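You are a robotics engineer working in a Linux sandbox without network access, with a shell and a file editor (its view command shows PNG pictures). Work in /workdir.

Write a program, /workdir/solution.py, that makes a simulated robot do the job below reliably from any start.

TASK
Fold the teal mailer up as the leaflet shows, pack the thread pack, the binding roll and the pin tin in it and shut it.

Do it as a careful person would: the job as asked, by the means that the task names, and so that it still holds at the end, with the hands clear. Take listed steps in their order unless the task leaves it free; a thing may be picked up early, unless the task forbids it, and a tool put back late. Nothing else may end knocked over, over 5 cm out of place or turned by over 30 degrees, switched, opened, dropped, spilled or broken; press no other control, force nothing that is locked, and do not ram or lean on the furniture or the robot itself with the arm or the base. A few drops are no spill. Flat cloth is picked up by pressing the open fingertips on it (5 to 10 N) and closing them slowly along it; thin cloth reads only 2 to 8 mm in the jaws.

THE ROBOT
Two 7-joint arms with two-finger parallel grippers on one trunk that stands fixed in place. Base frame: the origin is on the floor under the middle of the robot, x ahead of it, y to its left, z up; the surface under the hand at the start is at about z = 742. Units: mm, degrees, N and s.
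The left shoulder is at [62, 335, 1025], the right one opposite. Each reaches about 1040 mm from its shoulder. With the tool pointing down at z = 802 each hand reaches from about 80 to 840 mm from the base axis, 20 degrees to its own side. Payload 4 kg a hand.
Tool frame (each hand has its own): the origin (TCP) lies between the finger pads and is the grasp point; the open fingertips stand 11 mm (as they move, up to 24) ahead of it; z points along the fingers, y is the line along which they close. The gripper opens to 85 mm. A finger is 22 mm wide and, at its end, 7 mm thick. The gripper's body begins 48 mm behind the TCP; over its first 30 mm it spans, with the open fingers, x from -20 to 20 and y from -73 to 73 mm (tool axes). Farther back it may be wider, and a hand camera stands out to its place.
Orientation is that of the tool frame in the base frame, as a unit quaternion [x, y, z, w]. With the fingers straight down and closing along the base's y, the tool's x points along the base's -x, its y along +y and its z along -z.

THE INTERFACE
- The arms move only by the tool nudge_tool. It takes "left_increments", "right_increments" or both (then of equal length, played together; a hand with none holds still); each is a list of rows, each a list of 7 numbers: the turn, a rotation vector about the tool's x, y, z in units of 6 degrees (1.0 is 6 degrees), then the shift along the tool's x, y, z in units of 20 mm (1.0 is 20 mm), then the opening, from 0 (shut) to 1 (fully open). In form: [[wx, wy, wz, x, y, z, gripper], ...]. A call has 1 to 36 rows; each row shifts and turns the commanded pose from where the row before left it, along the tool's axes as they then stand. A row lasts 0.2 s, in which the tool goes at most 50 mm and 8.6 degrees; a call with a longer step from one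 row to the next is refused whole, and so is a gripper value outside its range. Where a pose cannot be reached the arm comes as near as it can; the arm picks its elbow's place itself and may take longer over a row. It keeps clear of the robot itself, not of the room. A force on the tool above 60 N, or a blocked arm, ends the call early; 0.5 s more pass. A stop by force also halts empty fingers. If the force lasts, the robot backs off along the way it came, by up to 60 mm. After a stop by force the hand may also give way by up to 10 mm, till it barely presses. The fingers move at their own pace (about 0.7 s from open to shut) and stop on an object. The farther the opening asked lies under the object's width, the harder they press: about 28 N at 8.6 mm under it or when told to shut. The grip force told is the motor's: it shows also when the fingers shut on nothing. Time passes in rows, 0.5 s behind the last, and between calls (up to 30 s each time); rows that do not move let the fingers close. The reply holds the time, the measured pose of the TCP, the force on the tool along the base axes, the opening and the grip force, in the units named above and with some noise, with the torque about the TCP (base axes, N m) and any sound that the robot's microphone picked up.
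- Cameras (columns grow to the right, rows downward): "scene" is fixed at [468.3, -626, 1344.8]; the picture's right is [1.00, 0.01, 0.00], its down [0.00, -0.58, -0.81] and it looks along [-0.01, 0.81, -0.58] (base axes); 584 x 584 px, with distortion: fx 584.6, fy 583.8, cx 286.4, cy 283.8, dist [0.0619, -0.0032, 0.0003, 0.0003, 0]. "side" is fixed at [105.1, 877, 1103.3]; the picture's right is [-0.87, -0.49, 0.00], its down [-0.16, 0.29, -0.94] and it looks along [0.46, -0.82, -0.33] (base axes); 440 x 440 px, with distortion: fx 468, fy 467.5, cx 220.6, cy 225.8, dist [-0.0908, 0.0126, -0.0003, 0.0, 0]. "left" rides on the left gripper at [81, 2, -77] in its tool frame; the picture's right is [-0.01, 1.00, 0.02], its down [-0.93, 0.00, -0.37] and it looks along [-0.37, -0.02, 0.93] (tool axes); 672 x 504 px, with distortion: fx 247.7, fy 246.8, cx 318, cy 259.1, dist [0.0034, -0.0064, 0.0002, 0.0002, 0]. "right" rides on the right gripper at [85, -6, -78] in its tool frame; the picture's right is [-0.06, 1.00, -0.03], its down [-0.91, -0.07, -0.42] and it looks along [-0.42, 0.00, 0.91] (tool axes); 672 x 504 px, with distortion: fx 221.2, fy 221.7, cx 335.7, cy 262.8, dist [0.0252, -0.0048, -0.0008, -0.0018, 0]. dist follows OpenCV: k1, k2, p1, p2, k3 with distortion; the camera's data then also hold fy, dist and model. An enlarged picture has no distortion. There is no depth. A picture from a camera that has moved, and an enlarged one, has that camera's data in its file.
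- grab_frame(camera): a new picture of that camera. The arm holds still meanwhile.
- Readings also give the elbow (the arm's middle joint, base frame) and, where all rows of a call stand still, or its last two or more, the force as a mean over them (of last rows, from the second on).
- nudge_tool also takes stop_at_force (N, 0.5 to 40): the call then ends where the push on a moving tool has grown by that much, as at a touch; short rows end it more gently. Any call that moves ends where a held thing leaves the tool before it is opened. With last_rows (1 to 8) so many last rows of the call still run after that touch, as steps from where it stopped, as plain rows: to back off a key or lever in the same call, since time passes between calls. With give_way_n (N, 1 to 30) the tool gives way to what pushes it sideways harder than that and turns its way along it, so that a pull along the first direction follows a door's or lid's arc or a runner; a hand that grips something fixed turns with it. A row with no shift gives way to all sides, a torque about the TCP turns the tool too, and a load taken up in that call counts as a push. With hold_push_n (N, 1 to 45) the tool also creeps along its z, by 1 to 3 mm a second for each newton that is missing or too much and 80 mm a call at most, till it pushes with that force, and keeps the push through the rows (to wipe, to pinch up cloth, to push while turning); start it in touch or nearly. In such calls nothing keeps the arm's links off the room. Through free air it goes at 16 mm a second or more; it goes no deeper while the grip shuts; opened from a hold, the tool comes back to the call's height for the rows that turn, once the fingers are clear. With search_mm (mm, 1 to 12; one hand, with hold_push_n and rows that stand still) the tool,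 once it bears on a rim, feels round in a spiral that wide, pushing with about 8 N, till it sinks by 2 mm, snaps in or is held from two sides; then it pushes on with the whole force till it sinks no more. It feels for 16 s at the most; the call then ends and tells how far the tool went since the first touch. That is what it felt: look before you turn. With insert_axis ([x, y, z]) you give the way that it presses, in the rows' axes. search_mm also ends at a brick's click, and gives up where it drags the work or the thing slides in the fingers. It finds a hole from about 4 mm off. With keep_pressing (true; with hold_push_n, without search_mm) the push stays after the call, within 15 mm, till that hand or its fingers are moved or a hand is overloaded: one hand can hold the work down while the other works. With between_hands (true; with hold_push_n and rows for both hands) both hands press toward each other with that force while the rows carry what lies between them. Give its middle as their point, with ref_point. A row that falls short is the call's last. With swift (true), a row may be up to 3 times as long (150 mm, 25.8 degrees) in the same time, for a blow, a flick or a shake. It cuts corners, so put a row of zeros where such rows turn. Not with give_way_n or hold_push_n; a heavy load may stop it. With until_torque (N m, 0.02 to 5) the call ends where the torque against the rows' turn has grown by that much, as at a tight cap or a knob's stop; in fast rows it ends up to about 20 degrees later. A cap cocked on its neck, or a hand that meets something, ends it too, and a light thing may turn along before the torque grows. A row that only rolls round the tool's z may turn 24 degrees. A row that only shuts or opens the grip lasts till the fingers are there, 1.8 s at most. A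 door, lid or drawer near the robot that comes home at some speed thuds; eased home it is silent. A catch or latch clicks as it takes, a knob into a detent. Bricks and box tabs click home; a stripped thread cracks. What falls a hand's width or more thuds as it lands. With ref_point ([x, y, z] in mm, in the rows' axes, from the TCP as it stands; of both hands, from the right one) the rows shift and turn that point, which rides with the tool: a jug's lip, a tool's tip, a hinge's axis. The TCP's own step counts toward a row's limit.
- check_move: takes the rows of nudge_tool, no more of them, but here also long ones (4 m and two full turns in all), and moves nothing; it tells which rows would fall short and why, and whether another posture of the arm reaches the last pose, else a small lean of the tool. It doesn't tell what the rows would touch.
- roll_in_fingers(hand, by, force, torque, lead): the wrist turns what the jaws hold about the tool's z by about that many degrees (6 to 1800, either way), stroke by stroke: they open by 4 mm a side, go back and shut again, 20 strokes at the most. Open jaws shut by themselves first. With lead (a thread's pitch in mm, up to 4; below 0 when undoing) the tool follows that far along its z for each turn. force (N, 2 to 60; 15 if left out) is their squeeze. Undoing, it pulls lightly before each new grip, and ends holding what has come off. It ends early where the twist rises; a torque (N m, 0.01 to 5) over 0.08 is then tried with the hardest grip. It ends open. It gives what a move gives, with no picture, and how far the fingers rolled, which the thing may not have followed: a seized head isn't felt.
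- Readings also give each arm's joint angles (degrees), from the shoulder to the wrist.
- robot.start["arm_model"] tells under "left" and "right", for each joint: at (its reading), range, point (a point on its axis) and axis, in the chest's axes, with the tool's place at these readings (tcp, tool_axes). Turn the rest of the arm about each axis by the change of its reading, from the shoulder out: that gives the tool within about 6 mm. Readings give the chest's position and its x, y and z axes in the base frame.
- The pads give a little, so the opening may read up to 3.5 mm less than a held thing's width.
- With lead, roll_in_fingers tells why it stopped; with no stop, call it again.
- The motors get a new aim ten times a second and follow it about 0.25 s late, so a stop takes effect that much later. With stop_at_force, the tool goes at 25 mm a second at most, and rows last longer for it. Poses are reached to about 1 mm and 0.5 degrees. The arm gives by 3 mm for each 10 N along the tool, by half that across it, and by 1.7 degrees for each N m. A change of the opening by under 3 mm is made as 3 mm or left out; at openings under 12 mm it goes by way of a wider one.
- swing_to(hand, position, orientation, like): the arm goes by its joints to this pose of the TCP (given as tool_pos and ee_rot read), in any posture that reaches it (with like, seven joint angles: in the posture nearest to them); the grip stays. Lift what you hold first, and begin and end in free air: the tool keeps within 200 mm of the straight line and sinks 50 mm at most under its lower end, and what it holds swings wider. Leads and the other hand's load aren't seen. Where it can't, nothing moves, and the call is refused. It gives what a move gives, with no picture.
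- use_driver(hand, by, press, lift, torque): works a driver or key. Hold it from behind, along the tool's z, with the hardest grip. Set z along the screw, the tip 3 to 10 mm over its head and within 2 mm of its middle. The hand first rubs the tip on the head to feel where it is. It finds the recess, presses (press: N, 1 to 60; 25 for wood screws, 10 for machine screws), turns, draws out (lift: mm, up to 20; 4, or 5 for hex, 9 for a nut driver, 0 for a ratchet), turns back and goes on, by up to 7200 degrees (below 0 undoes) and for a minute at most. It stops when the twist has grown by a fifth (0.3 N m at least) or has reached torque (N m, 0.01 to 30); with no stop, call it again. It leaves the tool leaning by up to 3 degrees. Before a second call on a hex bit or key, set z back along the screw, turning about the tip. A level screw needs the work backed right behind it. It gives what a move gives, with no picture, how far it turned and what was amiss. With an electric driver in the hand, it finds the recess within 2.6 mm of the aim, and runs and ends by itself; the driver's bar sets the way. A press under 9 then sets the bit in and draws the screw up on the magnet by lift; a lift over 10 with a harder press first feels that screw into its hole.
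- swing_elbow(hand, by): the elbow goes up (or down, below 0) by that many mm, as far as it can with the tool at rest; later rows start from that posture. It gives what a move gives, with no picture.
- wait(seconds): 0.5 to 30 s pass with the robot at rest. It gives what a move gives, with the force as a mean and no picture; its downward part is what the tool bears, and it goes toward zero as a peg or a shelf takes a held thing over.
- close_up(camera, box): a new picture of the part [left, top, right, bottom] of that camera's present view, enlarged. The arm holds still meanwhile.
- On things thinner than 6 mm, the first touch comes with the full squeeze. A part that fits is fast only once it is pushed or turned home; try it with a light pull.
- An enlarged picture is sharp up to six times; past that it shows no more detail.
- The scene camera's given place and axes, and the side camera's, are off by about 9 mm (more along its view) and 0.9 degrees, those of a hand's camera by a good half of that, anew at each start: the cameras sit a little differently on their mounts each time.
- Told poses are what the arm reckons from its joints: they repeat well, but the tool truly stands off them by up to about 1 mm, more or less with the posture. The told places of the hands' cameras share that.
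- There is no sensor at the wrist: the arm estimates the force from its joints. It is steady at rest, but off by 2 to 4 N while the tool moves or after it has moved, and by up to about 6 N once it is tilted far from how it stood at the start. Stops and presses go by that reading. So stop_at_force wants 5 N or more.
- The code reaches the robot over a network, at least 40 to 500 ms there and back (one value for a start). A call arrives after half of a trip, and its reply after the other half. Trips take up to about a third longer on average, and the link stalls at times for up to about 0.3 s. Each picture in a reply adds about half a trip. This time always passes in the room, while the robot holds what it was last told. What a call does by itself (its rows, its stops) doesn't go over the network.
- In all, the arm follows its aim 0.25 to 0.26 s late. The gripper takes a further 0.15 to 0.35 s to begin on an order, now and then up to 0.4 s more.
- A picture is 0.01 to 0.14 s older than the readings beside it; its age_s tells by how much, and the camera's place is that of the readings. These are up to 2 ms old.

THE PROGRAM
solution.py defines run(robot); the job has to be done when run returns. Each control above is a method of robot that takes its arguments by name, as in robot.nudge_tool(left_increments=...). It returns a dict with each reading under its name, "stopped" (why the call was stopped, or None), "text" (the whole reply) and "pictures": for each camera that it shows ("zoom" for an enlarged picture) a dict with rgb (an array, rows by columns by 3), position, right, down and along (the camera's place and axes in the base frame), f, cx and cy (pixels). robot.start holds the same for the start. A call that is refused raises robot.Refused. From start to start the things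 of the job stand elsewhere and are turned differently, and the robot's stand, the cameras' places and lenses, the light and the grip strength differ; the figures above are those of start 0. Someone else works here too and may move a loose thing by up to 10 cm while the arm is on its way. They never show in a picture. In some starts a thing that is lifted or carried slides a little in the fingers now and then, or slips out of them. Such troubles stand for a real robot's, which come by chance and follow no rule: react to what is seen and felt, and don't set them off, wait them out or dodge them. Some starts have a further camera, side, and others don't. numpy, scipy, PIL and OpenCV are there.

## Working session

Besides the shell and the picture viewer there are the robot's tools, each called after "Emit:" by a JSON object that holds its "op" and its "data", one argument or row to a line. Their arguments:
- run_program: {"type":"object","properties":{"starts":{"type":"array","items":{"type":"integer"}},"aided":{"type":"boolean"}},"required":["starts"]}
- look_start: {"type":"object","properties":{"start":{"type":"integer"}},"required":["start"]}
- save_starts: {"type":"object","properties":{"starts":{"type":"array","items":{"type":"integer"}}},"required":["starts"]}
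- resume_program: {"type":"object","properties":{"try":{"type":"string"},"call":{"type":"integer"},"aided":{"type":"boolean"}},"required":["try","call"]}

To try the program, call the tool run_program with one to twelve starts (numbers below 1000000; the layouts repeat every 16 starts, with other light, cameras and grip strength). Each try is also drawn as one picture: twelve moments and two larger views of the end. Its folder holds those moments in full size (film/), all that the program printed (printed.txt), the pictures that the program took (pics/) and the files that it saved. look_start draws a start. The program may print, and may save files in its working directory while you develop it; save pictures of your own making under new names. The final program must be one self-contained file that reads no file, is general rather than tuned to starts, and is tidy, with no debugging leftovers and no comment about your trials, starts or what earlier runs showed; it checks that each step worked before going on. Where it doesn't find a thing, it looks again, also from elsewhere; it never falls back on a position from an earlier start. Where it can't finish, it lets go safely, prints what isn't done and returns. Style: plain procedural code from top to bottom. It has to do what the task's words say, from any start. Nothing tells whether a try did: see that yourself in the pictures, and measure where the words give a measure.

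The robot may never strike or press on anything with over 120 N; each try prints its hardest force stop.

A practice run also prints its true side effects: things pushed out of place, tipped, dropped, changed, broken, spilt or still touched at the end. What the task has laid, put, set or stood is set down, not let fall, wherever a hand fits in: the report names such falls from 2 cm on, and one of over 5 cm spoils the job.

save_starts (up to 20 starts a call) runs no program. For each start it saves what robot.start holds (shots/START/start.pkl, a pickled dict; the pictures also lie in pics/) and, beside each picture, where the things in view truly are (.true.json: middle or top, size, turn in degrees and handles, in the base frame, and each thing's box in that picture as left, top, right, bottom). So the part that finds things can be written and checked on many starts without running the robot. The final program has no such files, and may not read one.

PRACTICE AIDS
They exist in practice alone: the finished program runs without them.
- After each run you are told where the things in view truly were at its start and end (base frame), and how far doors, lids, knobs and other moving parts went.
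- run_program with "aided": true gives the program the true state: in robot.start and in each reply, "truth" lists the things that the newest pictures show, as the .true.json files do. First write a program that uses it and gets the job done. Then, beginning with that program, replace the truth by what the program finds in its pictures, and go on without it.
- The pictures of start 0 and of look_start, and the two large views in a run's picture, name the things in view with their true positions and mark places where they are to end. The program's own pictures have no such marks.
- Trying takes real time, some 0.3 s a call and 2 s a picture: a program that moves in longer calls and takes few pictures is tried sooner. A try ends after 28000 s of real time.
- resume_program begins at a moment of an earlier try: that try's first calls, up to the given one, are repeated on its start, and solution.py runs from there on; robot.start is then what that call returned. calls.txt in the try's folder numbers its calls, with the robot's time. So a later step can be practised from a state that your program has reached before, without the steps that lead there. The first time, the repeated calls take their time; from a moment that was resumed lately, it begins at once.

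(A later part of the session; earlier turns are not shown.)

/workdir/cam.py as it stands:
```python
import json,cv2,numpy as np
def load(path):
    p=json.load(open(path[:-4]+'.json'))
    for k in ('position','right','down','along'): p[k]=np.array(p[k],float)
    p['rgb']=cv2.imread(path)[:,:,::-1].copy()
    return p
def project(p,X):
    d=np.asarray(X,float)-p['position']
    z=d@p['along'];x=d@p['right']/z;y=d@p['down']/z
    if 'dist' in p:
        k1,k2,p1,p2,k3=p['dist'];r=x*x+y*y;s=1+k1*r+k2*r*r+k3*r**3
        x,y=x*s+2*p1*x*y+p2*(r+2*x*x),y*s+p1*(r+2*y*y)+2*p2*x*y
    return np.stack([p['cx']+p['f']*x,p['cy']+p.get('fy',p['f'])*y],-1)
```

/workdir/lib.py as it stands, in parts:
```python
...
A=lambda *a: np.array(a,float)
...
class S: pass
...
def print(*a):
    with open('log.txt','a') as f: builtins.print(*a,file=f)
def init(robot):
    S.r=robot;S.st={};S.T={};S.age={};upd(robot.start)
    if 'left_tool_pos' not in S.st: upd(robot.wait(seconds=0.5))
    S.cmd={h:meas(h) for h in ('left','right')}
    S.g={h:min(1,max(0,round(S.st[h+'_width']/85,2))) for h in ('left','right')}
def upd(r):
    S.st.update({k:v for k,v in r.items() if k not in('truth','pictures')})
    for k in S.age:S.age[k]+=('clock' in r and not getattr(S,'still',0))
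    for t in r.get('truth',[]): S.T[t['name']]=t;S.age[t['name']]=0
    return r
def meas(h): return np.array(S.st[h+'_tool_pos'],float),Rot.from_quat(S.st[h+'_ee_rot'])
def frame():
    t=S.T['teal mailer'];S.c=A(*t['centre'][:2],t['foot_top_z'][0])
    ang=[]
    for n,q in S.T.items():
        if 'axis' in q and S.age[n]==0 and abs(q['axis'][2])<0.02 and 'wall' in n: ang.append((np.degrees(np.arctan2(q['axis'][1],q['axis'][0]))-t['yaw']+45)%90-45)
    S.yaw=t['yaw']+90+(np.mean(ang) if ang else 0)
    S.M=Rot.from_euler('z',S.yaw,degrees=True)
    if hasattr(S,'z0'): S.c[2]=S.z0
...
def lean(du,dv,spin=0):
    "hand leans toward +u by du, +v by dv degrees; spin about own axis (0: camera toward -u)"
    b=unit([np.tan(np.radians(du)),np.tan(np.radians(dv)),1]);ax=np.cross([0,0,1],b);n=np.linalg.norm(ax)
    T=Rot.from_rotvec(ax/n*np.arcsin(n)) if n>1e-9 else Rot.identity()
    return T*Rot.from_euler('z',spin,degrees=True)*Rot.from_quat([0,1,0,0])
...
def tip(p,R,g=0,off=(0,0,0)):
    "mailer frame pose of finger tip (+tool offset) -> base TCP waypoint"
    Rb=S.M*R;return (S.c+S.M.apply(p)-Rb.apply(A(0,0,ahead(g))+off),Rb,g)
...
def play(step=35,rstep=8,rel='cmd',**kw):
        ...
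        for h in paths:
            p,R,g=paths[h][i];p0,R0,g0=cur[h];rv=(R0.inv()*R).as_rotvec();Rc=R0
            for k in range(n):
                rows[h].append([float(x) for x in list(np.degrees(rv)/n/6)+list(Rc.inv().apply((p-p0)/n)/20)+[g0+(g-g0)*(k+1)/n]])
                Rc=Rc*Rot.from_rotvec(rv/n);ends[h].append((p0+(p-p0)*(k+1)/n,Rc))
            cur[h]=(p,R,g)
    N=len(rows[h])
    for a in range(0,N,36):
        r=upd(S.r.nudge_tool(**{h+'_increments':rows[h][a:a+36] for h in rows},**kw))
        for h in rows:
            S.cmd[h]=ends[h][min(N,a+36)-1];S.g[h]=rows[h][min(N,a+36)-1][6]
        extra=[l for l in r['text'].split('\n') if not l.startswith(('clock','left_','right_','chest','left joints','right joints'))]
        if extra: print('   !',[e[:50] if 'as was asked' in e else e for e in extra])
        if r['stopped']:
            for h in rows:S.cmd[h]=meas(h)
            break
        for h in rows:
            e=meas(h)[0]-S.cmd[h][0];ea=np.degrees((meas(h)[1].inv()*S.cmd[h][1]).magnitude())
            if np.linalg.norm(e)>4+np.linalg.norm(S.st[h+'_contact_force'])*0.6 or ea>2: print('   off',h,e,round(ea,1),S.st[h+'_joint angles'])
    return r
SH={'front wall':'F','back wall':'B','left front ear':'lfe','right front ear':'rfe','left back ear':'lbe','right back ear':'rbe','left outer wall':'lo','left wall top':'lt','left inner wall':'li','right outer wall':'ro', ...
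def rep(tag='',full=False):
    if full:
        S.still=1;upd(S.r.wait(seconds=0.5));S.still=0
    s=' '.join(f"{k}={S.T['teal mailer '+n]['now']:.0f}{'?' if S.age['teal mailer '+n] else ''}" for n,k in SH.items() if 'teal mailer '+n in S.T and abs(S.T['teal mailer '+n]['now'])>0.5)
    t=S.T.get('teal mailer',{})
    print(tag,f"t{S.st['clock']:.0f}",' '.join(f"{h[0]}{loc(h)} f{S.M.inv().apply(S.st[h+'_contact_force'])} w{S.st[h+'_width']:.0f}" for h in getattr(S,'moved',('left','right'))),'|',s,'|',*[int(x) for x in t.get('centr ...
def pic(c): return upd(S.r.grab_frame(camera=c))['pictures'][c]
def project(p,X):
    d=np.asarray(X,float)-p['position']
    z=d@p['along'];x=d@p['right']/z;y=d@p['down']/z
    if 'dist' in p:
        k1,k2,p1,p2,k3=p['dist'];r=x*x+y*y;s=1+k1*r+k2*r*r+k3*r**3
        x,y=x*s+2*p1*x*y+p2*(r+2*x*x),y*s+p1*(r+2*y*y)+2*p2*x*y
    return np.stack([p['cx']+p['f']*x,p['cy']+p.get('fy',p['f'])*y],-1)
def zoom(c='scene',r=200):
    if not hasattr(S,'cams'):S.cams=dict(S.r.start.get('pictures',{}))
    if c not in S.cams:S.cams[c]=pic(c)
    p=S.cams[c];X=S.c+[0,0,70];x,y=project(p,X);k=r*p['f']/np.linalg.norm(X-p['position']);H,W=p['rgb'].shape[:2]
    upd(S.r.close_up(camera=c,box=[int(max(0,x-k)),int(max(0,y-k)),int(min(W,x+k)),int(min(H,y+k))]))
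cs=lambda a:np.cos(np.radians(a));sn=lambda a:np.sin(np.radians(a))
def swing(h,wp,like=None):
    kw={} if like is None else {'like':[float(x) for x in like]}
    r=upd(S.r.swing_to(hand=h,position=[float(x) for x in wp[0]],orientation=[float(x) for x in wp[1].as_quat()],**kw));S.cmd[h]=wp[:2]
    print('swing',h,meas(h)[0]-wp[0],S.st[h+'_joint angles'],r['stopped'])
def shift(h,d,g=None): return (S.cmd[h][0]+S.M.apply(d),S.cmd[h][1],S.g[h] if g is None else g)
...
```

```bash
cd /workdir
cat > sim.py <<'E'
"""own rough physics model of mailer + two floating grippers, same API subset as the robot"""
import mujoco,numpy as np,cv2,os,sys,glob
from scipy.spatial.transform import Rotation as Rot
from scipy.spatial import ConvexHull
T=2.7
def rect(a,b,c,d): return [(a,c),(b,c),(b,d),(a,d)]
def panels():
    P={'':(None,None,None,rect(-59,59,-98,98),0)}
    P['front wall']=('',(-59,0),(0,1),rect(-118.5,-59,-95,95),190)
    P['back wall']=('',(59,0),(0,-1),rect(59,118,-95,95),190)
    P['lid']=('back wall',(118,0),(0,-1),rect(118,232.5,-87,87),174)
    arc=[(263.5+22*np.sin(a),61+22*np.cos(a)) for a in np.radians([0,30,60,90])]
    P['tuck flap']=('lid',(232.5,0),(0,-1),[(232.5,-83),(232.5,83)]+arc+[(u,-v) for u,v in arc[::-1]],166)
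    for s,n in((1,'left '),(-1,'right ')):
        m=lambda q:[(u,s*v) for u,v in q]
        ear=[(61.5,94.6),(61.5,147),(65,150),(100,150),(114,125),(115.5,94.6)]
        P[n+'front ear']=('front wall',(-88,s*94.6),(s,0),m([(-u,v) for u,v in ear]),54)
        P[n+'back ear']=('back wall',(88,s*94.6),(s,0),m(ear),54)
        P[n+'outer wall']=('',(0,s*98),(s,0),m([(-59,98),(59,98),(60.3,106),(60.3,157),(-60.3,157),(-60.3,106)]),118)
        P[n+'wall top']=(n+'outer wall',(0,s*157),(s,0),m(rect(-56,56,157,163.8)),112)
        P[n+'inner wall']=(n+'wall top',(0,s*163.8),(s,0),m([(-56,163.8),(56,163.8),(53.5,221),(-53.5,221)]),112)
        P[n+'lid wing']=('lid',(172,s*87),(s,0),m([(120.5,87),(122,95),(128,106),(140,119),(160,133),(185,140),(208,138),(225.5,87)]),105)
    return P
def prism(poly,x0,x1): return [(x,y,z) for y,z in poly for x in(x0,x1)]
def ring(r,z,rx=None): return [((rx or r)*np.cos(a),r*np.sin(a),z) for a in np.radians(np.arange(0,360,22.5))]
def bar(a,b,r): return [(p[0]+r*np.cos(t),p[1]+r*np.sin(t)) for p in(a,b) for t in np.radians(np.arange(0,360,45))]
def box(c,h,ry=0): return (Rot.from_euler('y',ry,degrees=True).apply([(i*h[0],j*h[1],k*h[2]) for i in(-1,1) for j in(-1,1) for k in(-1,1)])+c).tolist()
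FIXED={'palm':prism([(-38,-78),(-16,-64),(16,-64),(38,-78),(38,-95),(-38,-95)],-28,28)+ring(38,-125),'wrist':ring(40,-122)+ring(47,-140)+ring(47,-310),
 'cam':box((87,0,-90),(13,13,14),-22),'arm':box((60,0,-108),(24,6,4),-25),'lump':box((-53,0,-126),(11,15,23)),'vis':box((66,0,-156),(20,45,15))}
def finger_parts():  # name:(origin y,z, verts rel. origin) at the open state
    return {'link':((13.2,-77.5),prism(bar((0,0),(37,44),5.5),-19.5,19.5)),
     'pad':((50.2,-33.5),prism(rect(-7.7,-0.7,7,44.5),-11,11)),
     'fol':((50.2,-33.5),prism([(-1,35),(2.5,35),(6.5,24),(6.5,0),(-1,0)],-8,8)),
     'fol2':((50.2,-33.5),prism(bar((0,0),(18,-6.5),6),-13.5,13.5)),
     'drv':((30.6,-83.5),prism(bar((0,0),(31.5,-3.8),6),-12,12)),
     'cpl':((62.1,-87.3),prism(bar((0,0),(6.1,47.3),5.5),-6,6))}
def hand_meshes(w):
    out=[np.array(v,float) for v in FIXED.values()];F=finger_parts()
    ph=np.arctan2(37,44)-np.arcsin((37-(85-w)/2)/57.5)
    rot=lambda v,a:Rot.from_rotvec([a,0,0]).apply(v)
    J=rot([0,37,44],ph)+[0,13.2,-77.5];D=rot([0,31.5,-3.8],ph)+[0,30.6,-83.5];d=J+[0,18,-6.5]-D
    q=[rot(F['link'][1],ph)+[0,13.2,-77.5],F['pad'][1]+J,F['fol'][1]+J,F['fol2'][1]+J,rot(F['drv'][1],ph)+[0,30.6,-83.5],rot(F['cpl'][1],np.arctan2(6.1,47.3)-np.arctan2(d[1],d[2]))+D]
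    return out+q+[x*[1,-1,1] for x in q]
f3=lambda v:' '.join(f'{x/1000:.6f}' for x in np.ravel(v))
class Refused(Exception):pass
class Sim:
    Refused=Refused
    def __init__(s,c=(437,127,734),yaw=0,k=0.15/190,yl=14,ratio=0.62,mu=0.35,state=None,items=False):
        s.P=panels();s.yl=np.radians(yl);s.ratio=ratio;assets=[];s.shots=[]
        def mesh(n,v): assets.append(f'<mesh name="{n}" vertex="{f3(v)}"/>');return n
        def body(n,org):
            par,piv,ax,poly,L=s.P[n];piv=np.array(piv or(0,0),float);nm=n or 'base'
            x=f'<body name="{nm}" pos="{f3(list(piv-org)+[0])}">' if n else f'<body name="base" pos="{f3([c[0],c[1],c[2]+T/2])}" euler="0 0 {np.radians(yaw)}"><freejoint/>'
            if n:x+=f'<joint name="{n}" axis="{ax[0]} {ax[1]} 0" stiffness="{k*L}" damping="{k*L*0.02}" armature="2e-5" frictionloss="{k*L*0.02}" range="{RANGE[0]} {RANGE[1]}"/>'
            x+=f'<geom name="{nm}" type="mesh" mesh="{mesh(nm,[(u-piv[0],v-piv[1],z) for u,v in poly for z in(-T/2,T/2)])}" density="180" friction="{mu}" contype="1" conaffinity="7" rgba=".1 .55 .55 1"/>'
            return x+''.join(body(m,piv) for m in s.P if s.P[m][0]==n)+'</body>'
        W=body('',np.zeros(2));eq='';act=''
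        for h,bit in(('left',2),('right',4)):
            g=lambda n,v,fr=0.6,m=0.02:f'<geom name="{h}_{n}" type="mesh" mesh="{mesh(h+n,v)}" mass="{m}" friction="{fr}" contype="{bit}" conaffinity="{6-bit}" rgba="{".9 .9 .9" if n in("wrist","vis") else ".35 .35 .35" if "pad" not in n else ".7 .4 .3"} 1"/>'
            W+=f'<body name="{h}" gravcomp="1"><joint type="free" name="{h}"/><inertial pos="0 0 0" mass="2" diaginertia=".02 .02 .02"/>'+''.join(g(n,v) for n,v in FIXED.items())
            F=finger_parts()
            for sg in(1,-1):
                V=lambda n:np.array(F[n][1])*[1,sg,1];t=f'{h}{sg}'
                J=lambda n:f'<joint name="{t}{n}" axis="{sg} 0 0" armature="0.002" damping="0.05"/>'
                W+=f'<body gravcomp="1" pos="{f3([0,sg*13.2,-77.5])}">{J("a")}{g(f"link{sg}",V("link"))}<body gravcomp="1" pos="{f3([0,sg*37,44])}">{J("b")}{g(f"pad{sg}",V("pad"),1.1)}{g(f"fol{sg}",V("fol"))}{g(f"folb{sg}",V("fol2"))}</body></body>'
                W+=f'<body gravcomp="1" pos="{f3([0,sg*30.6,-83.5])}">{J("c")}{g(f"drv{sg}",V("drv"))}<body gravcomp="1" pos="{f3([0,sg*31.5,-3.8])}">{g(f"cpl{sg}",V("cpl"))}</body></body>'
                eq+=f'<joint joint1="{t}b" joint2="{t}a" polycoef="0 -1 0 0 0" solref="0.004 1" solimp=".99 .999 .001"/><joint joint1="{t}c" joint2="{t}a" solref="0.004 1"/>'
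            eq+=f'<joint joint1="{h}-1a" joint2="{h}1a" solref="0.004 1" solimp=".99 .999 .001"/>';act+=f'<position name="{h}" joint="{h}1a" kp="150" kv="2" forcerange="-3.2 3.2"/>';W+='</body>'
        if items:
            for i,(p,hs) in enumerate((((4,55),(43,21,14)),((4,-55),(31,20,10)),((4,0),(24,24,15)))):
                q=Rot.from_euler('z',yaw,degrees=True).apply([p[0],p[1],T+hs[2]])+c
                W+=f'<body name="item{i}" pos="{f3(q)}" euler="0 0 {np.radians(yaw)}"><freejoint/><geom name="item{i}" type="mesh" mesh="{mesh(f"item{i}",box((0,0,0),hs))}" mass="0.03" friction="0.5" conaffinity="7" rgba=".9 .7 .1 1"/></body>'
        s.m=m=mujoco.MjModel.from_xml_string(f'<mujoco><compiler angle="radian"/><option timestep="0.002" integrator="implicitfast" cone="elliptic" impratio="10"><flag multiccd="enable"/></option><default><geom solref="0.004 1" solimp=".98 .999 .0005"/></default><asset>{"".join(assets)}</asset><worldbody><geom name="table" type="plane" size="2 2 1" pos="0 0 {c[2]/1000}" friction="0.3" conaffinity="7"/>{W}</worldbody><equality>{eq}</equality><actuator>{act}</actuator></mujoco>')
        s.d=d=mujoco.MjData(m);s.c=np.array(c,float);s.yaw=yaw
        s.J=[n for n in s.P if n];s.qa=np.array([m.joint(n).qposadr[0] for n in s.J]);s.locked=set()
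        s.cmd={'left':[np.array([480,250,1030.]),Rot.from_quat([0,1,0,0]),1],'right':[np.array([480,-200,1030.]),Rot.from_quat([0,1,0,0]),1]}
        s.F={h:np.zeros(3) for h in s.cmd};s.hit={}
        for h in s.cmd:s.put(h)
        if state:
            d.qpos[:len(state['q'])]=state['q'];m.qpos_spring[s.qa]=state['sp'];s.cmd={h:list(v) for h,v in state['cmd'].items()};d.time=state['t']
            for n in state['lock']:s.lock(n)
        mujoco.mj_forward(m,d);s.start=s.reply()
    def state(s): return dict(q=s.d.qpos.copy(),sp=s.m.qpos_spring[s.qa].copy(),cmd={h:list(v) for h,v in s.cmd.items()},lock=set(s.locked),t=s.d.time)
    def lock(s,n):
        s.locked.add(n)
        for p in('outer wall','wall top','inner wall'):
            j=s.m.joint(n+p);s.m.jnt_range[j.id]=np.radians([89,91]);s.m.jnt_solref[j.id]=[.004,1]
    def put(s,h):
        a=s.m.joint(h).qposadr[0];s.d.qpos[a:a+3]=s.cmd[h][0]/1000;s.d.qpos[a+3:a+7]=np.roll(s.cmd[h][1].as_quat(),1)
    def run(s,new,dt):
        m,d=s.m,s.d;n=int(dt/0.002);e=np.zeros(3);H=[]
        for i,h in enumerate(s.cmd):
            a=s.cmd[h];b=new.get(h,a);t=np.arange(1,n+1)[:,None]/n
            H.append((h,i,m.joint(h).qposadr[0],m.joint(h).dofadr[0],(a[0]+(b[0]-a[0])*t)/1000,np.roll((a[1]*Rot.from_rotvec(t*(a[1].inv()*b[1]).as_rotvec())).as_quat(),1,1).copy(),np.arctan2(37,44)-np.arcsin((37-42.5*(1-(a[2]+(b[2]-a[2])*t[:,0])))/57.5)))
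            m.dof_damping[H[-1][3]:H[-1][3]+6]=[110]*3+[1.6]*3
        for k in range(n):
            for h,i,qa,da,p,q,g in H:
                s.F[h]=d.qfrc_applied[da:da+3]=2100*(p[k]-d.qpos[qa:qa+3]);mujoco.mju_subQuat(e,q[k],d.qpos[qa+3:qa+7]);d.qfrc_applied[da+3:da+6]=30*e;d.ctrl[i]=g[k]
            mujoco.mj_step(m,d)
            if k%5==0:
                q=d.qpos[s.qa];m.qpos_spring[s.qa]=plastic(m.qpos_spring[s.qa],q,s)
            if k%25==0:
                for nn in('left ','right '):
                    if nn not in s.locked:
                        b=d.body(nn+'inner wall');sg=1 if nn=='left ' else -1
                        X=(b.xpos+b.xmat.reshape(3,3)@[0,sg*.057,0]-d.body('base').xpos)@d.body('base').xmat.reshape(3,3)*1000
                        if abs(sg*X[1]-91)<2 and X[2]<4:s.lock(nn);s.sound.append('click')
                f=np.zeros(6)
                for i in range(d.ncon):
                    c=d.contact[i];a,b=m.geom(c.geom1).name,m.geom(c.geom2).name
                    if (a=='table' and '_' not in b) or (('pad' in a)!=('pad' in b) and ('_' in a)!=('_' in b)):continue
                    mujoco.mj_contactForce(m,d,i,f)
                    if f[0]>0.3:s.hit[a,b]=max(s.hit.get((a,b),0),f[0])
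        s.cmd.update(new)
    sound=[]
    def reply(s):
        d=s.d;r={'clock':d.time,'stopped':None,'pictures':{}}
        for h in s.cmd:
            b=d.body(h);r[h+'_tool_pos']=list(b.xpos*1000);r[h+'_ee_rot']=list(np.roll(b.xquat,-1));r[h+'_contact_force']=list(-s.F[h]);r[h+'_joint angles']=[0]*7
            r[h+'_width']=85-2*(37-57.5*np.sin(np.arctan2(37,44)-d.joint(h+'1a').qpos[0]))
        b=d.body('base');M=b.xmat.reshape(3,3)
        r['truth']=[dict(name='teal mailer',centre=list(b.xpos*1000),yaw=np.degrees(np.arctan2(M[1,0],M[0,0]))-90,tilt=np.degrees(np.arccos(min(1,M[2,2]))),foot_top_z=[s.c[2]])]+[dict(name='teal mailer '+n,now=np.degrees(d.joint(n).qpos[0])) for n in s.J]
        r['text']='\n'.join(['clock']+s.sound+[f'{a}/{b} {f:.0f}' for (a,b),f in s.hit.items()]);s.hit={};s.sound=[]
        return r
    def nudge_tool(s,**kw):
        rows={h:kw[h+'_increments'] for h in s.cmd if h+'_increments' in kw}
        for i in range(len(next(iter(rows.values())))):
            s.run({h:[s.cmd[h][0]+s.cmd[h][1].apply(np.array(r[i][3:6])*20),s.cmd[h][1]*Rot.from_rotvec(np.radians(np.array(r[i][:3])*6)),r[i][6]] for h,r in rows.items()},0.2)
            if s.every and i%s.every==s.every-1:s.snap()
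        s.run({},0.5);return s.reply()
    every=0
    def wait(s,seconds): s.run({},min(seconds,0.5));return s.reply()
    def swing_to(s,hand,position,orientation,like=None):
        s.cmd[hand][:2]=[np.array(position),Rot.from_quat(orientation)];s.put(hand);return s.wait(0.2)
    view=(200,30)
    def snap(s,view=None,sz=400,span=420):
        az,el=np.radians(view or s.view);az+=np.radians(s.yaw);e=np.array([np.cos(az)*np.cos(el),np.sin(az)*np.cos(el),np.sin(el)]);r=np.array([-np.sin(az),np.cos(az),0]);dn=np.cross(r,e);B=np.c_[r,dn,e]
        im=np.full((sz,sz,3),(170,200,220),np.uint8);Z=np.full((sz,sz),-1e9);m,d=s.m,s.d;yy,xx=np.mgrid[:sz,:sz];ID=np.zeros((sz,sz),int)
        for g in range(1,m.ngeom):
            k=m.geom_dataid[g];v=m.mesh_vert[m.mesh_vertadr[k]:][:m.mesh_vertnum[k]]@d.geom_xmat[g].reshape(3,3).T+d.geom_xpos[g]
            v=(v*1000-s.c-[0,0,70])@B*sz/span+[sz/2,sz/2,0];hl=ConvexHull(v)
            for t,q in zip(hl.simplices,hl.equations):
                if q[2]<0.02:continue
                a=np.clip(v[t,:2].min(0).astype(int),0,sz);b=np.clip(v[t,:2].max(0).astype(int)+2,0,sz)
                if (b<=a).any():continue
                sl=np.s_[a[1]:b[1],a[0]:b[0]];mk=np.zeros(Z[sl].shape,np.uint8);cv2.fillConvexPoly(mk,np.round((v[t,:2]-a)*16).astype(np.int32),1,shift=4)
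                z=np.minimum(-(q[0]*xx[sl]+q[1]*yy[sl]+q[3])/q[2],v[t,2].max());mk=(mk>0)&(z>Z[sl]);Z[sl][mk]=z[mk];ID[sl][mk]=g
                im[sl][mk]=np.clip(m.geom_rgba[g,2::-1]*255*(0.85+0.45*(q[:3]@[.45,-.75,.45])),0,255)
        im[(ID!=np.roll(ID,1,0))|(ID!=np.roll(ID,1,1))]//=2
        cv2.putText(im,f'{d.time:.1f}',(3,14),0,.5,(0,0,255));s.shots.append(im)
    def save(s,cols=4):
        ims=s.shots
        if not ims:return
        cols=min(cols,len(ims));ims=ims+[ims[0]*0]*(-len(ims)%cols);cv2.imwrite('/workdir/pics/a.jpg',np.vstack([np.hstack(ims[i:i+cols]) for i in range(0,len(ims),cols)]))
RANGE=(-1,3.1)
def plastic(rest,q,s): return np.minimum(np.maximum(rest,s.ratio*(q-s.yl)),q+s.yl*1.5)
E
python3 - <<'E'
from sim import *
from cam import *
import time
t=time.time();s=Sim();s.wait(.5);s.wait(.5);print(time.time()-t)
exec(open('lib.py').read());S.M=Rot.identity();S.c=A(437,127,734)
out=[]
for f,hands in (('runs/005_start9/pics/013_zoom.png',[(A(39.8,-25.6,3.8),lean(10,0,180),1),(A(-121.9,-30,1.4),lean(-8,0,-90),0)]),('runs/004_start9/pics/037_zoom.png',[(A(-40.9,-50.1,37),lean(0,0,0),0)])):
    p=load(f);im=cv2.resize((255*(p['rgb'][:,:,::-1]/255)**.6).astype(np.uint8),None,fx=2,fy=2,interpolation=cv2.INTER_CUBIC);builtins.print(im.shape)
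    for q,R,g in hands:
        P,R,_=tip(q,R,g)
        for v in hand_meshes(85*g): cv2.polylines(im,[cv2.convexHull((2*project(p,R.apply(v)+P)).astype(np.int32))],True,(0,0,255),1)
    for n,v in panels().items(): cv2.polylines(im,[(2*project(p,np.c_[v[3],np.full(len(v[3]),2.7)]+S.c)).astype(np.int32)],True,(0,255,255),1)
    out.append(im[:700,-880:])
cv2.imwrite('pics/a.jpg',np.hstack(out))
E
```

```text
0.08751082420349121
(880, 880, 3)
(1168, 1168, 3)
```

View /workdir/pics/a.jpg

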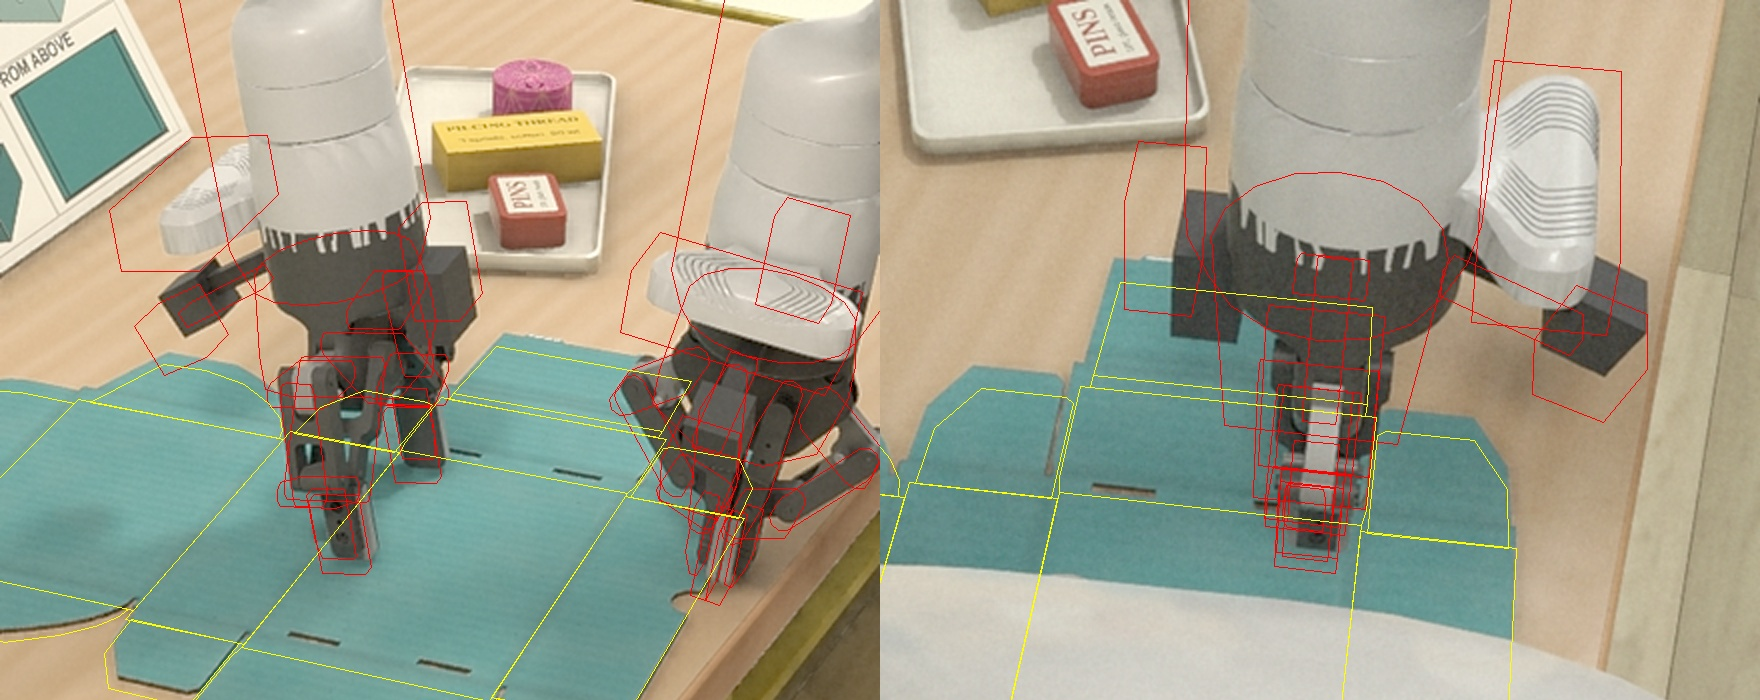

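```bash
cd /workdir; sed -i "s/box((87,0,-90),(13,13,14),-22)/box((88,0,-94),(13,13,15),-22)/; s/box((-53,0,-126),(11,15,23))/box((-47,0,-122),(11,15,22))/" sim.py
sed -i "s/^def ahead.*/def ahead(g): return np.sqrt(57.5**2-(37-42.5*(1-g))**2)-33/" lib.py
python3 - <<'E'
s=open('/workdir/lib.py').read()
s=s.replace("        if r['stopped']:","        if r['stopped'] or 'out of reach' in r['text']:")
s=s.replace("def zoom(c='scene',r=200):\n","def zoom(c='scene',r=200):\n    if hasattr(S.r,'snap'):return S.r.snap()\n")
s=s.replace("    with open('log.txt'","    if hasattr(getattr(S,'r',0),'snap'):return builtins.print(*a)\n    with open('log.txt'")
s=s.replace("*[int(x) for x in t.get","*[round(x) for x in t.get")
s=s.replace("['now'])>0.5)","['now'])>1.6)")
open('/workdir/lib.py','w').write(s)
E
cat > st.py <<'E'
OTHER={'left':'right','right':'left'};SG={'left':1,'right':-1}
def support(R,n,hx=11,hy=7):
    t=R.inv().apply(n);return abs(t[0])*hx+abs(t[1])*hy
def hold(h,p,R,g=1,press=15,via=120):
    p=A(p[0],p[1],2.7+support(R,A(0,0,1)))
    z=R.apply([0,0,1]);lat=A(z[0],z[1],0)*-z[2]*(0 if hasattr(S.r,'snap') else 0.33)
    play(**{h:[tip(p+[0,0,via],R,g),tip(p+[0,0,10],R,g)]})
    play(**{h:[tip(p,R,g),tip(p+press*(lat-[0,0,1]),R,g)]},step=5);rep('hold')
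def unhold(h,up=120):
    play(**{h:[(meas(h)[0],S.cmd[h][1],S.g[h]),(meas(h)[0]+[0,0,8],S.cmd[h][1],S.g[h]),(meas(h)[0]+[0,0,up],S.cmd[h][1],S.g[h])]})
def padR(out,spin): return lean(4*out[0],4*out[1],spin)
def pad(p,R,out,g=1): return tip(p,R,g,A(0,42.5*g,0)*np.sign(R.apply([0,1,0])@out))
def lift_edge(h,hinge,out,L,spin,to,push=9):
    R=padR(out,spin);P=lambda r,z:pad(hinge+out*r+[0,0,z],R,out)
    play(**{h:[P(L+8,80),P(L+8,12)]})
    play(**{h:[P(L+8,4),P(L+7,-1.5),P(L+1,-1.5),P(L-push/2,-1.5),P(L-push,-1.5)]});rep('push')
    aa=[4,8,12,16,22,30]+list(np.linspace(30,to,int(np.ceil((to-30)/10))+1)[1:])
    play(**{h:[P((L-push)*cs(a),(L-push)*sn(a)) for a in aa]});rep('lifted')
    return P
def stA():
    swing('right',tip(A(0,-120,250),lean(0,-45,-90),1),[-30,40,0,90,0,50,-40])
    swing('left',tip(A(-60,100,250),lean(0,0,90),1),[20,20,0,90,0,70,70])
    hold('right',(0,-50),lean(0,-45,-90))
def stB():
    frame()
    P=lift_edge('left',A(-59,30,0),A(-1,0,0),59.5,90,55)
    play(left=[P(40,55),P(50,75),shift('left',[0,60,60])]);rep('front')
def stC():
    frame();out=A(1,0,0)
    play(left=[shift('left',[0,60,0]),shift('left',[200,60,0])])
    P=lift_edge('left',A(232.5,0,0),out,53,90,80)
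    R=lean(0,0,90);g=45/85
    play(left=[P(12,60),P(25,70),pad(A(285,0,50),R,out,g),pad(A(285,0,18),R,out,g),pad(A(270,0,20),R,out,g),pad(A(255,0,27),R,out,g),pad(A(245,0,28),R,out,g)]);rep('tuck up')
    play(left=[tip(A(232.5,0,26),R,25/85)]*2+[tip(A(232.5,0,26),R,0)]*3);rep('grasp')
def stD():
    R=lambda a:lean(-np.interp(a,[0,60,110],[0,0,15]),0,90)
    play(left=[tip(A(59+175*cs(a),0,1.3+175*sn(a))+R(a).apply([0,0,-25]),R(a),0) for a in range(10,111,10)]);rep('up',1)
    play(left=[shift('left',[0,0,0],0.5)]*2+[shift('left',[10,0,50],0.5)]);rep('released',1)
def stE(peak=155):
    unhold('right',40);hold('right',(0,-192),lean(0,-45,-90),via=40,press=12);frame()
    wall('left',1,peak,60)
def wall(h,e,peak,a0,r=46,v=0):
    "e=1 back wall, -1 front wall"
    def W(a,r=r,dz=0):
        R=lean(np.interp(a,[90,125],[18,0]),0,180) if e>0 else lean(-25,0,180)
        n=A(-e*sn(a),0,cs(a))
        return tip(A(e*(59+r*cs(a)),v,1.35+r*sn(a)+dz)-n*(1.35+support(R,n)),R,0)
    if e>0:
        R=lean(18,0,180);play(**{h:[tip(A(120,v,270),R,0),tip(A(215,v,220),R,0),tip(A(190,v,45),R,0),tip(A(110,v,40),R,0)]});rep('behind')
    else:
        play(**{h:[W(20,70,200),W(20,70,0),W(20,70,-10)]});rep('behind')
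    play(**{h:[W(a) for a in np.linspace(a0,peak,11)]});rep('peak',1)
    play(**{h:[W(a) for a in np.linspace(peak,70,7)]});rep('rest',1)
    play(**{h:[shift(h,[60*e,0,0]),shift(h,[60*e,0,220])] if e>0 else [shift(h,[0,0,80])]});rep('rest',1)
def stF(peak=155):
    wall('left',-1,peak,30,v=30)
def ear(h,e,peak=160,r=40,z=17):
    s=SG[h];R=lean(-e*30,s*42,90*s)
    def W(a,dz=0):
        d=A(-e*sn(a),s*cs(a),0);n=A(-e*cs(a),-s*sn(a),0)
        return tip(A(e*59,s*94.6,z+dz)+d*r-n*(1.35+support(R,n)),R,0)
    far=lambda zz:tip(A(e*85,s*175,zz),R,0)
    play(**{h:[far(100),far(z+10),W(-20)]});rep('ear0')
    play(**{h:[W(a) for a in np.linspace(0,peak,13)]});rep('peak')
    play(**{h:[W(a) for a in np.linspace(peak,60,7)]+[tip(A(e*10,s*150,60),R,0),tip(A(e*10,s*175,100),R,0)]});rep('rest',1)
def stG():
    frame();ear('left',-1);ear('left',1)
def stH():
    hold('left',(0,192),lean(0,45,90),via=60,press=10);unhold('right',100);frame();ear('right',-1);ear('right',1)
def side1(h):
    s=SG[h];frame();out=A(0,s,0)
    P=lift_edge(h,A(0,s*160.5,0),out,60.5,180 if s>0 else 0,90)
    play(**{h:[P(2,66),P(15,80),P(100,70)]});rep('side',1)
def side2(h):
    s=SG[h];out=A(0,s,0);g=36/85;R=lean(-22,0,180) if s>0 else lean(-8,0,0)
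    I=lambda v,z,g=g:pad(A(-5,s*v,z),R,-out,g)
    play(**{h:[I(232,60),I(232,18)]});rep('out')
    play(**{h:[I(v,z) for v,z in((218,18),(205,35),(185,55),(160,72),(135,81),(110,83),(90,80),(74,73),(65,64))]});rep('over')
    play(**{h:[I(65,z) for z in(55,45,35,25,20)]});rep('down')
def side3(h):
    s=SG[h];R=lean(-22,0,180) if s>0 else lean(-8,0,0)
    for w in(27,18,12,0):
        play(**{h:[tip(A(-5,s*(99.5-max(w,10)/2),20),R,S.g[h]),tip(A(-5,s*(99.5-max(w,10)/2),20),R,w/85)]});rep(w)
def stI():
    unhold('left',100);hold('left',(0,-5),lean(-5,30,90),g=0)
    play(right=[tip(A(0,-200,150),lean(0,0,0),1)])
    side1('right')
def stJ():
    side2('right');side3('right')
def stK():
    unhold('left',100);play(left=[tip(A(-20,190,120),lean(0,0,90),1),tip(A(0,190,120),lean(0,0,180),1)]);side1('left');side2('left');side3('left')
E
cat > loc <<'E'
#!/usr/bin/env python3
# loc FROM 'code' [SAVEAS]
import sys,pickle,os
from sim import Sim
import sim
exec(open('lib.py').read());exec(open('st.py').read())
os.makedirs('states',exist_ok=True)
r=Sim(state=None if sys.argv[1]=='-' else pickle.load(open('states/'+sys.argv[1],'rb')),**eval('dict('+os.environ.get('P','')+')'))
init(r);frame();S.cmd={h:tuple(v[:2]) for h,v in r.cmd.items()};S.g={h:v[2] for h,v in r.cmd.items()}
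def save(n):pickle.dump(r.state(),open('states/'+n,'wb'))
exec(sys.argv[2]);r.save()
E
chmod +x loc; ./loc - 'r.view=(120,25);stA();stB();zoom();stC();zoom();stD();zoom();save("D");stE();zoom();stF();zoom();save("F");stG();zoom();stH();zoom();save("H")'
```

```text
swing right [ 0.  0. -0.] [0, 0, 0, 0, 0, 0, 0] None
swing left [ 0.  0. -0.] [0, 0, 0, 0, 0, 0, 0] None
hold t4 r[  0.  -50.   10.4] f[ 0.   0.2 31.1] w85 |  | 437 127 735 -90 0
push t8 l[-73.8  30.5   2.9] f[-13.8   1.    2.7] w85 |  | 439 127 735 -91 0
lifted t10 l[-50.5  30.4  49.4] f[-9.9  0.9 10.2] w85 | F=52 | 440 127 735 -91 0
front t11 l[-45.6  90.  104.3] f[0. 0. 0.] w85 | F=23 | 440 127 735 -91 0
push t17 l[240.7   0.5   3. ] f[13.7  1.1  2.9] w85 | F=23 lid=2 tk=-7 | 438 126 735 -91 0
lifted t20 l[202.5   0.2  47.8] f[9.7 0.5 3. ] w85 | F=23 lid=41 tk=-76 | 437 126 735 -91 0
tuck up t22 l[222.5  -0.   28. ] f[-0. -0.  0.] w45 | F=23 lid=13 tk=-23 | 437 126 735 -91 0
grasp t23 l[232.5   0.   26. ] f[0. 0. 0.] w-0 | F=23 lid=12 tk=-23 | 437 126 735 -91 0
up t26 l[ -7.3  -0.  189.9] f[0. 0. 0.] w-0 | F=23 lid=13 tk=-23 | 437 126 735 -91 0
released t28 l[  2.2  -0.  241.8] f[-0.  0. -0.] w42 | F=23 lid=13 tk=-23 | 437 126 735 -91 0
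hold t32 r[   0.  -191.8   10. ] f[ 0.1  0.5 24. ] w85 | F=23 lid=13 tk=-23 | 438 127 735 -91 0
behind t38 l[110.  -0.  40.] f[-0. -0. -0.] w-0 | F=23 lid=13 tk=-23 | 438 128 735 -90 0
peak t41 l[19.8 -0.  26.2] f[ 0. -0.  0.] w0 | F=23 lid=13 tk=-23 | 438 128 735 -90 0
rest t44 l[86.3 -0.  40.4] f[-0. -0.  0.] w-0 | F=23 lid=13 tk=-23 | 438 128 735 -90 0
rest t46 l[146.3  -0.  260.4] f[ 0. -0. -0.] w-0 | F=22 lid=13 tk=-23 | 438 128 735 -90 0
behind t50 l[-127.9   30.     6.7] f[-0. -0. -0.] w-0 | F=22 lid=13 tk=-23 | 439 128 735 -90 0
   ! ['left front ear/left outer wall 5', 'right front ear/right outer wall 5', 'base/left front ear 65', 'base/right front ear 65']
peak t53 l[-19.4  30.   27.6] f[-3.5  0.2 11.7] w-0 | F=131 lfe=-9 rfe=-9 lid=13 tk=-23 | 460 124 735 -96 0
   ! ['base/left front ear 48', 'base/right front ear 48']
rest t56 l[-86.3  30.   40.4] f[0. 0. 0.] w-0 | F=73 lid=13 tk=-23 | 463 123 736 -97 0
rest t57 l[-86.3  30.  120.4] f[-0. -0. -0.] w-0 | F=73 lid=13 tk=-23 | 463 123 735 -97 0
   ! ['left front ear/left_fol-1 3', 'left front ear/left_folb-1 5']
ear0 t62 l[-80.6 129.8  17.3] f[-0.   1.   0.6] w-0 | F=74 lfe=22 lid=13 tk=-23 | 462 122 735 -96 0
   ! ['left front ear/left_fol-1 1']
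peak t65 l[-37.1  60.2  17.2] f[0.7 0.7 0.3] w-0 | F=69 lfe=150 lid=13 tk=-23 | 463 122 735 -97 0
rest t68 l[-10. 175. 100.] f[ 0. -0. -0.] w-0 | F=73 lfe=85 lid=13 tk=-23 | 462 123 735 -96 0
ear0 t71 l[ 80.6 129.3  17. ] f[-0. -0. -0.] w-0 | F=73 lfe=85 lid=13 tk=-23 | 462 123 735 -96 0
   ! ['left front ear/left_folb1 1', 'left front ear/left_cpl1 1']
peak t74 l[37.5 60.  17. ] f[0.1 0.2 0.1] w-0 | F=72 lfe=102 lid=13 tk=-23 | 462 123 735 -96 0
   ! ['left front ear/left_cpl1 3', 'left front ear/left_folb1 9']
rest t77 l[ 10. 175. 100.] f[-0. -0. -0.] w-0 | F=73 lfe=85 lid=13 tk=-23 | 457 124 735 -95 0
hold t80 l[ -0.1 192.1   8.8] f[ 0.2 -0.  17.3] w85 | F=73 lfe=85 lid=13 tk=-23 | 457 125 736 -94 0
   ! ['right front ear/right_fol1 3', 'right front ear/right_folb1 9']
ear0 t84 r[ -80.3 -130.8   18.2] f[ 0.4 -3.3  2.4] w-0 | F=73 lfe=85 rfe=21 lid=11 tk=-23 | 462 123 735 -93 0
   ! ['right front ear/right_folb1 5', 'right front ear/right_fol1 1']
peak t87 r[-37.2 -60.2  17.1] f[ 0.5 -0.7  0.3] w-0 | F=69 lfe=85 rfe=148 lid=12 tk=-23 | 458 121 735 -95 0
   ! ['right front ear/right_fol-1 2']
rest t90 r[ -10. -175.  100.] f[ 0.  0. -0.] w-0 | F=73 lfe=85 rfe=87 lid=12 tk=-23 | 452 118 736 -97 0
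ear0 t93 r[  80.6 -129.3   17. ] f[-0.  0. -0.] w-0 | F=73 lfe=85 rfe=87 lid=13 tk=-23 | 454 116 736 -96 0
   ! ['right front ear/right_folb-1 1', 'right front ear/right_cpl-1 1']
peak t96 r[ 37.5 -60.   17. ] f[ 0.1 -0.2  0.1] w-0 | F=71 lfe=85 rfe=107 lid=13 tk=-23 | 454 115 736 -96 0
   ! ['right front ear/right_cpl-1 1', 'right front ear/right_folb-1 2']
rest t99 r[  10. -175.  100.] f[-0.  0. -0.] w-0 | F=73 lfe=85 rfe=87 lid=13 tk=-23 | 451 113 737 -97 0
```

View /workdir/pics/a.jpg

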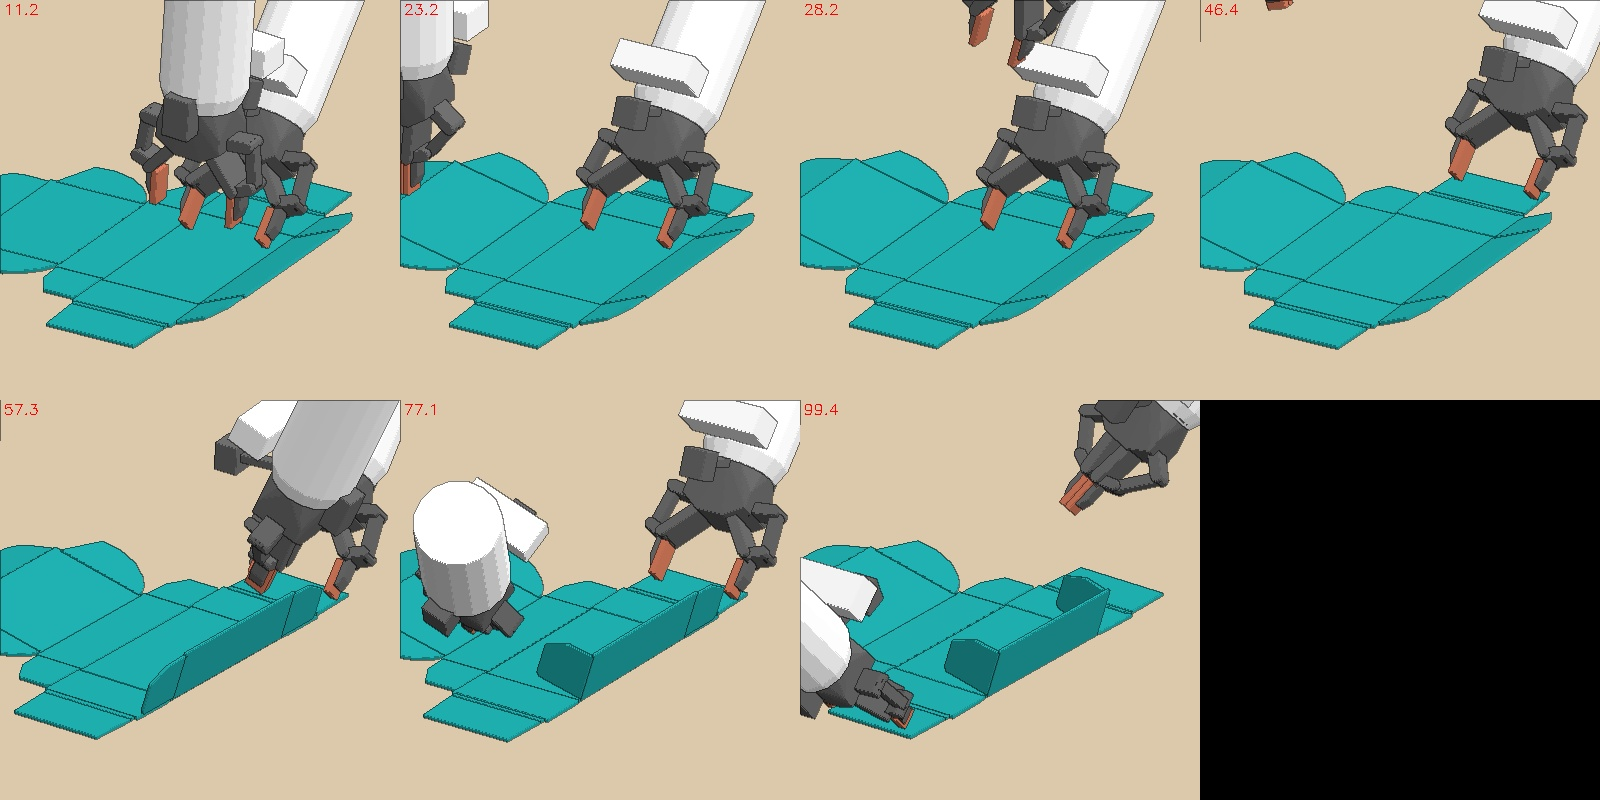

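```bash
cd /workdir; cat > e1.py <<'E'
def run(robot):
    init(robot);frame()
    stA();stB();frame();out=A(1,0,0)
    play(left=[shift('left',[0,60,0]),shift('left',[200,60,0])])
    P=lift_edge('left',A(232.5,0,0),out,53,90,60);rep('',1);zoom('side',300)
    play(left=[P(40,60),P(60,120)]);rep('',1)
    play(left=[tip(A(0,190,120),lean(0,0,180),1)]);frame()
    P=lift_edge('left',A(0,160.5,0),A(0,1,0),60.5,180,40);rep('',1);zoom('side',300)
    play(left=[P(55,40),P(70,120)]);rep('',1)
    unhold('right',60);hold('right',(35,-20),lean(10,-40,-90),g=0,via=60);frame()
    for pk in (140,152,165):
        wall('left',-1,pk,30 if pk==140 else 60,v=30)
    zoom('side')
E
./mk st.py e1.py
```

```text
(no output)
```

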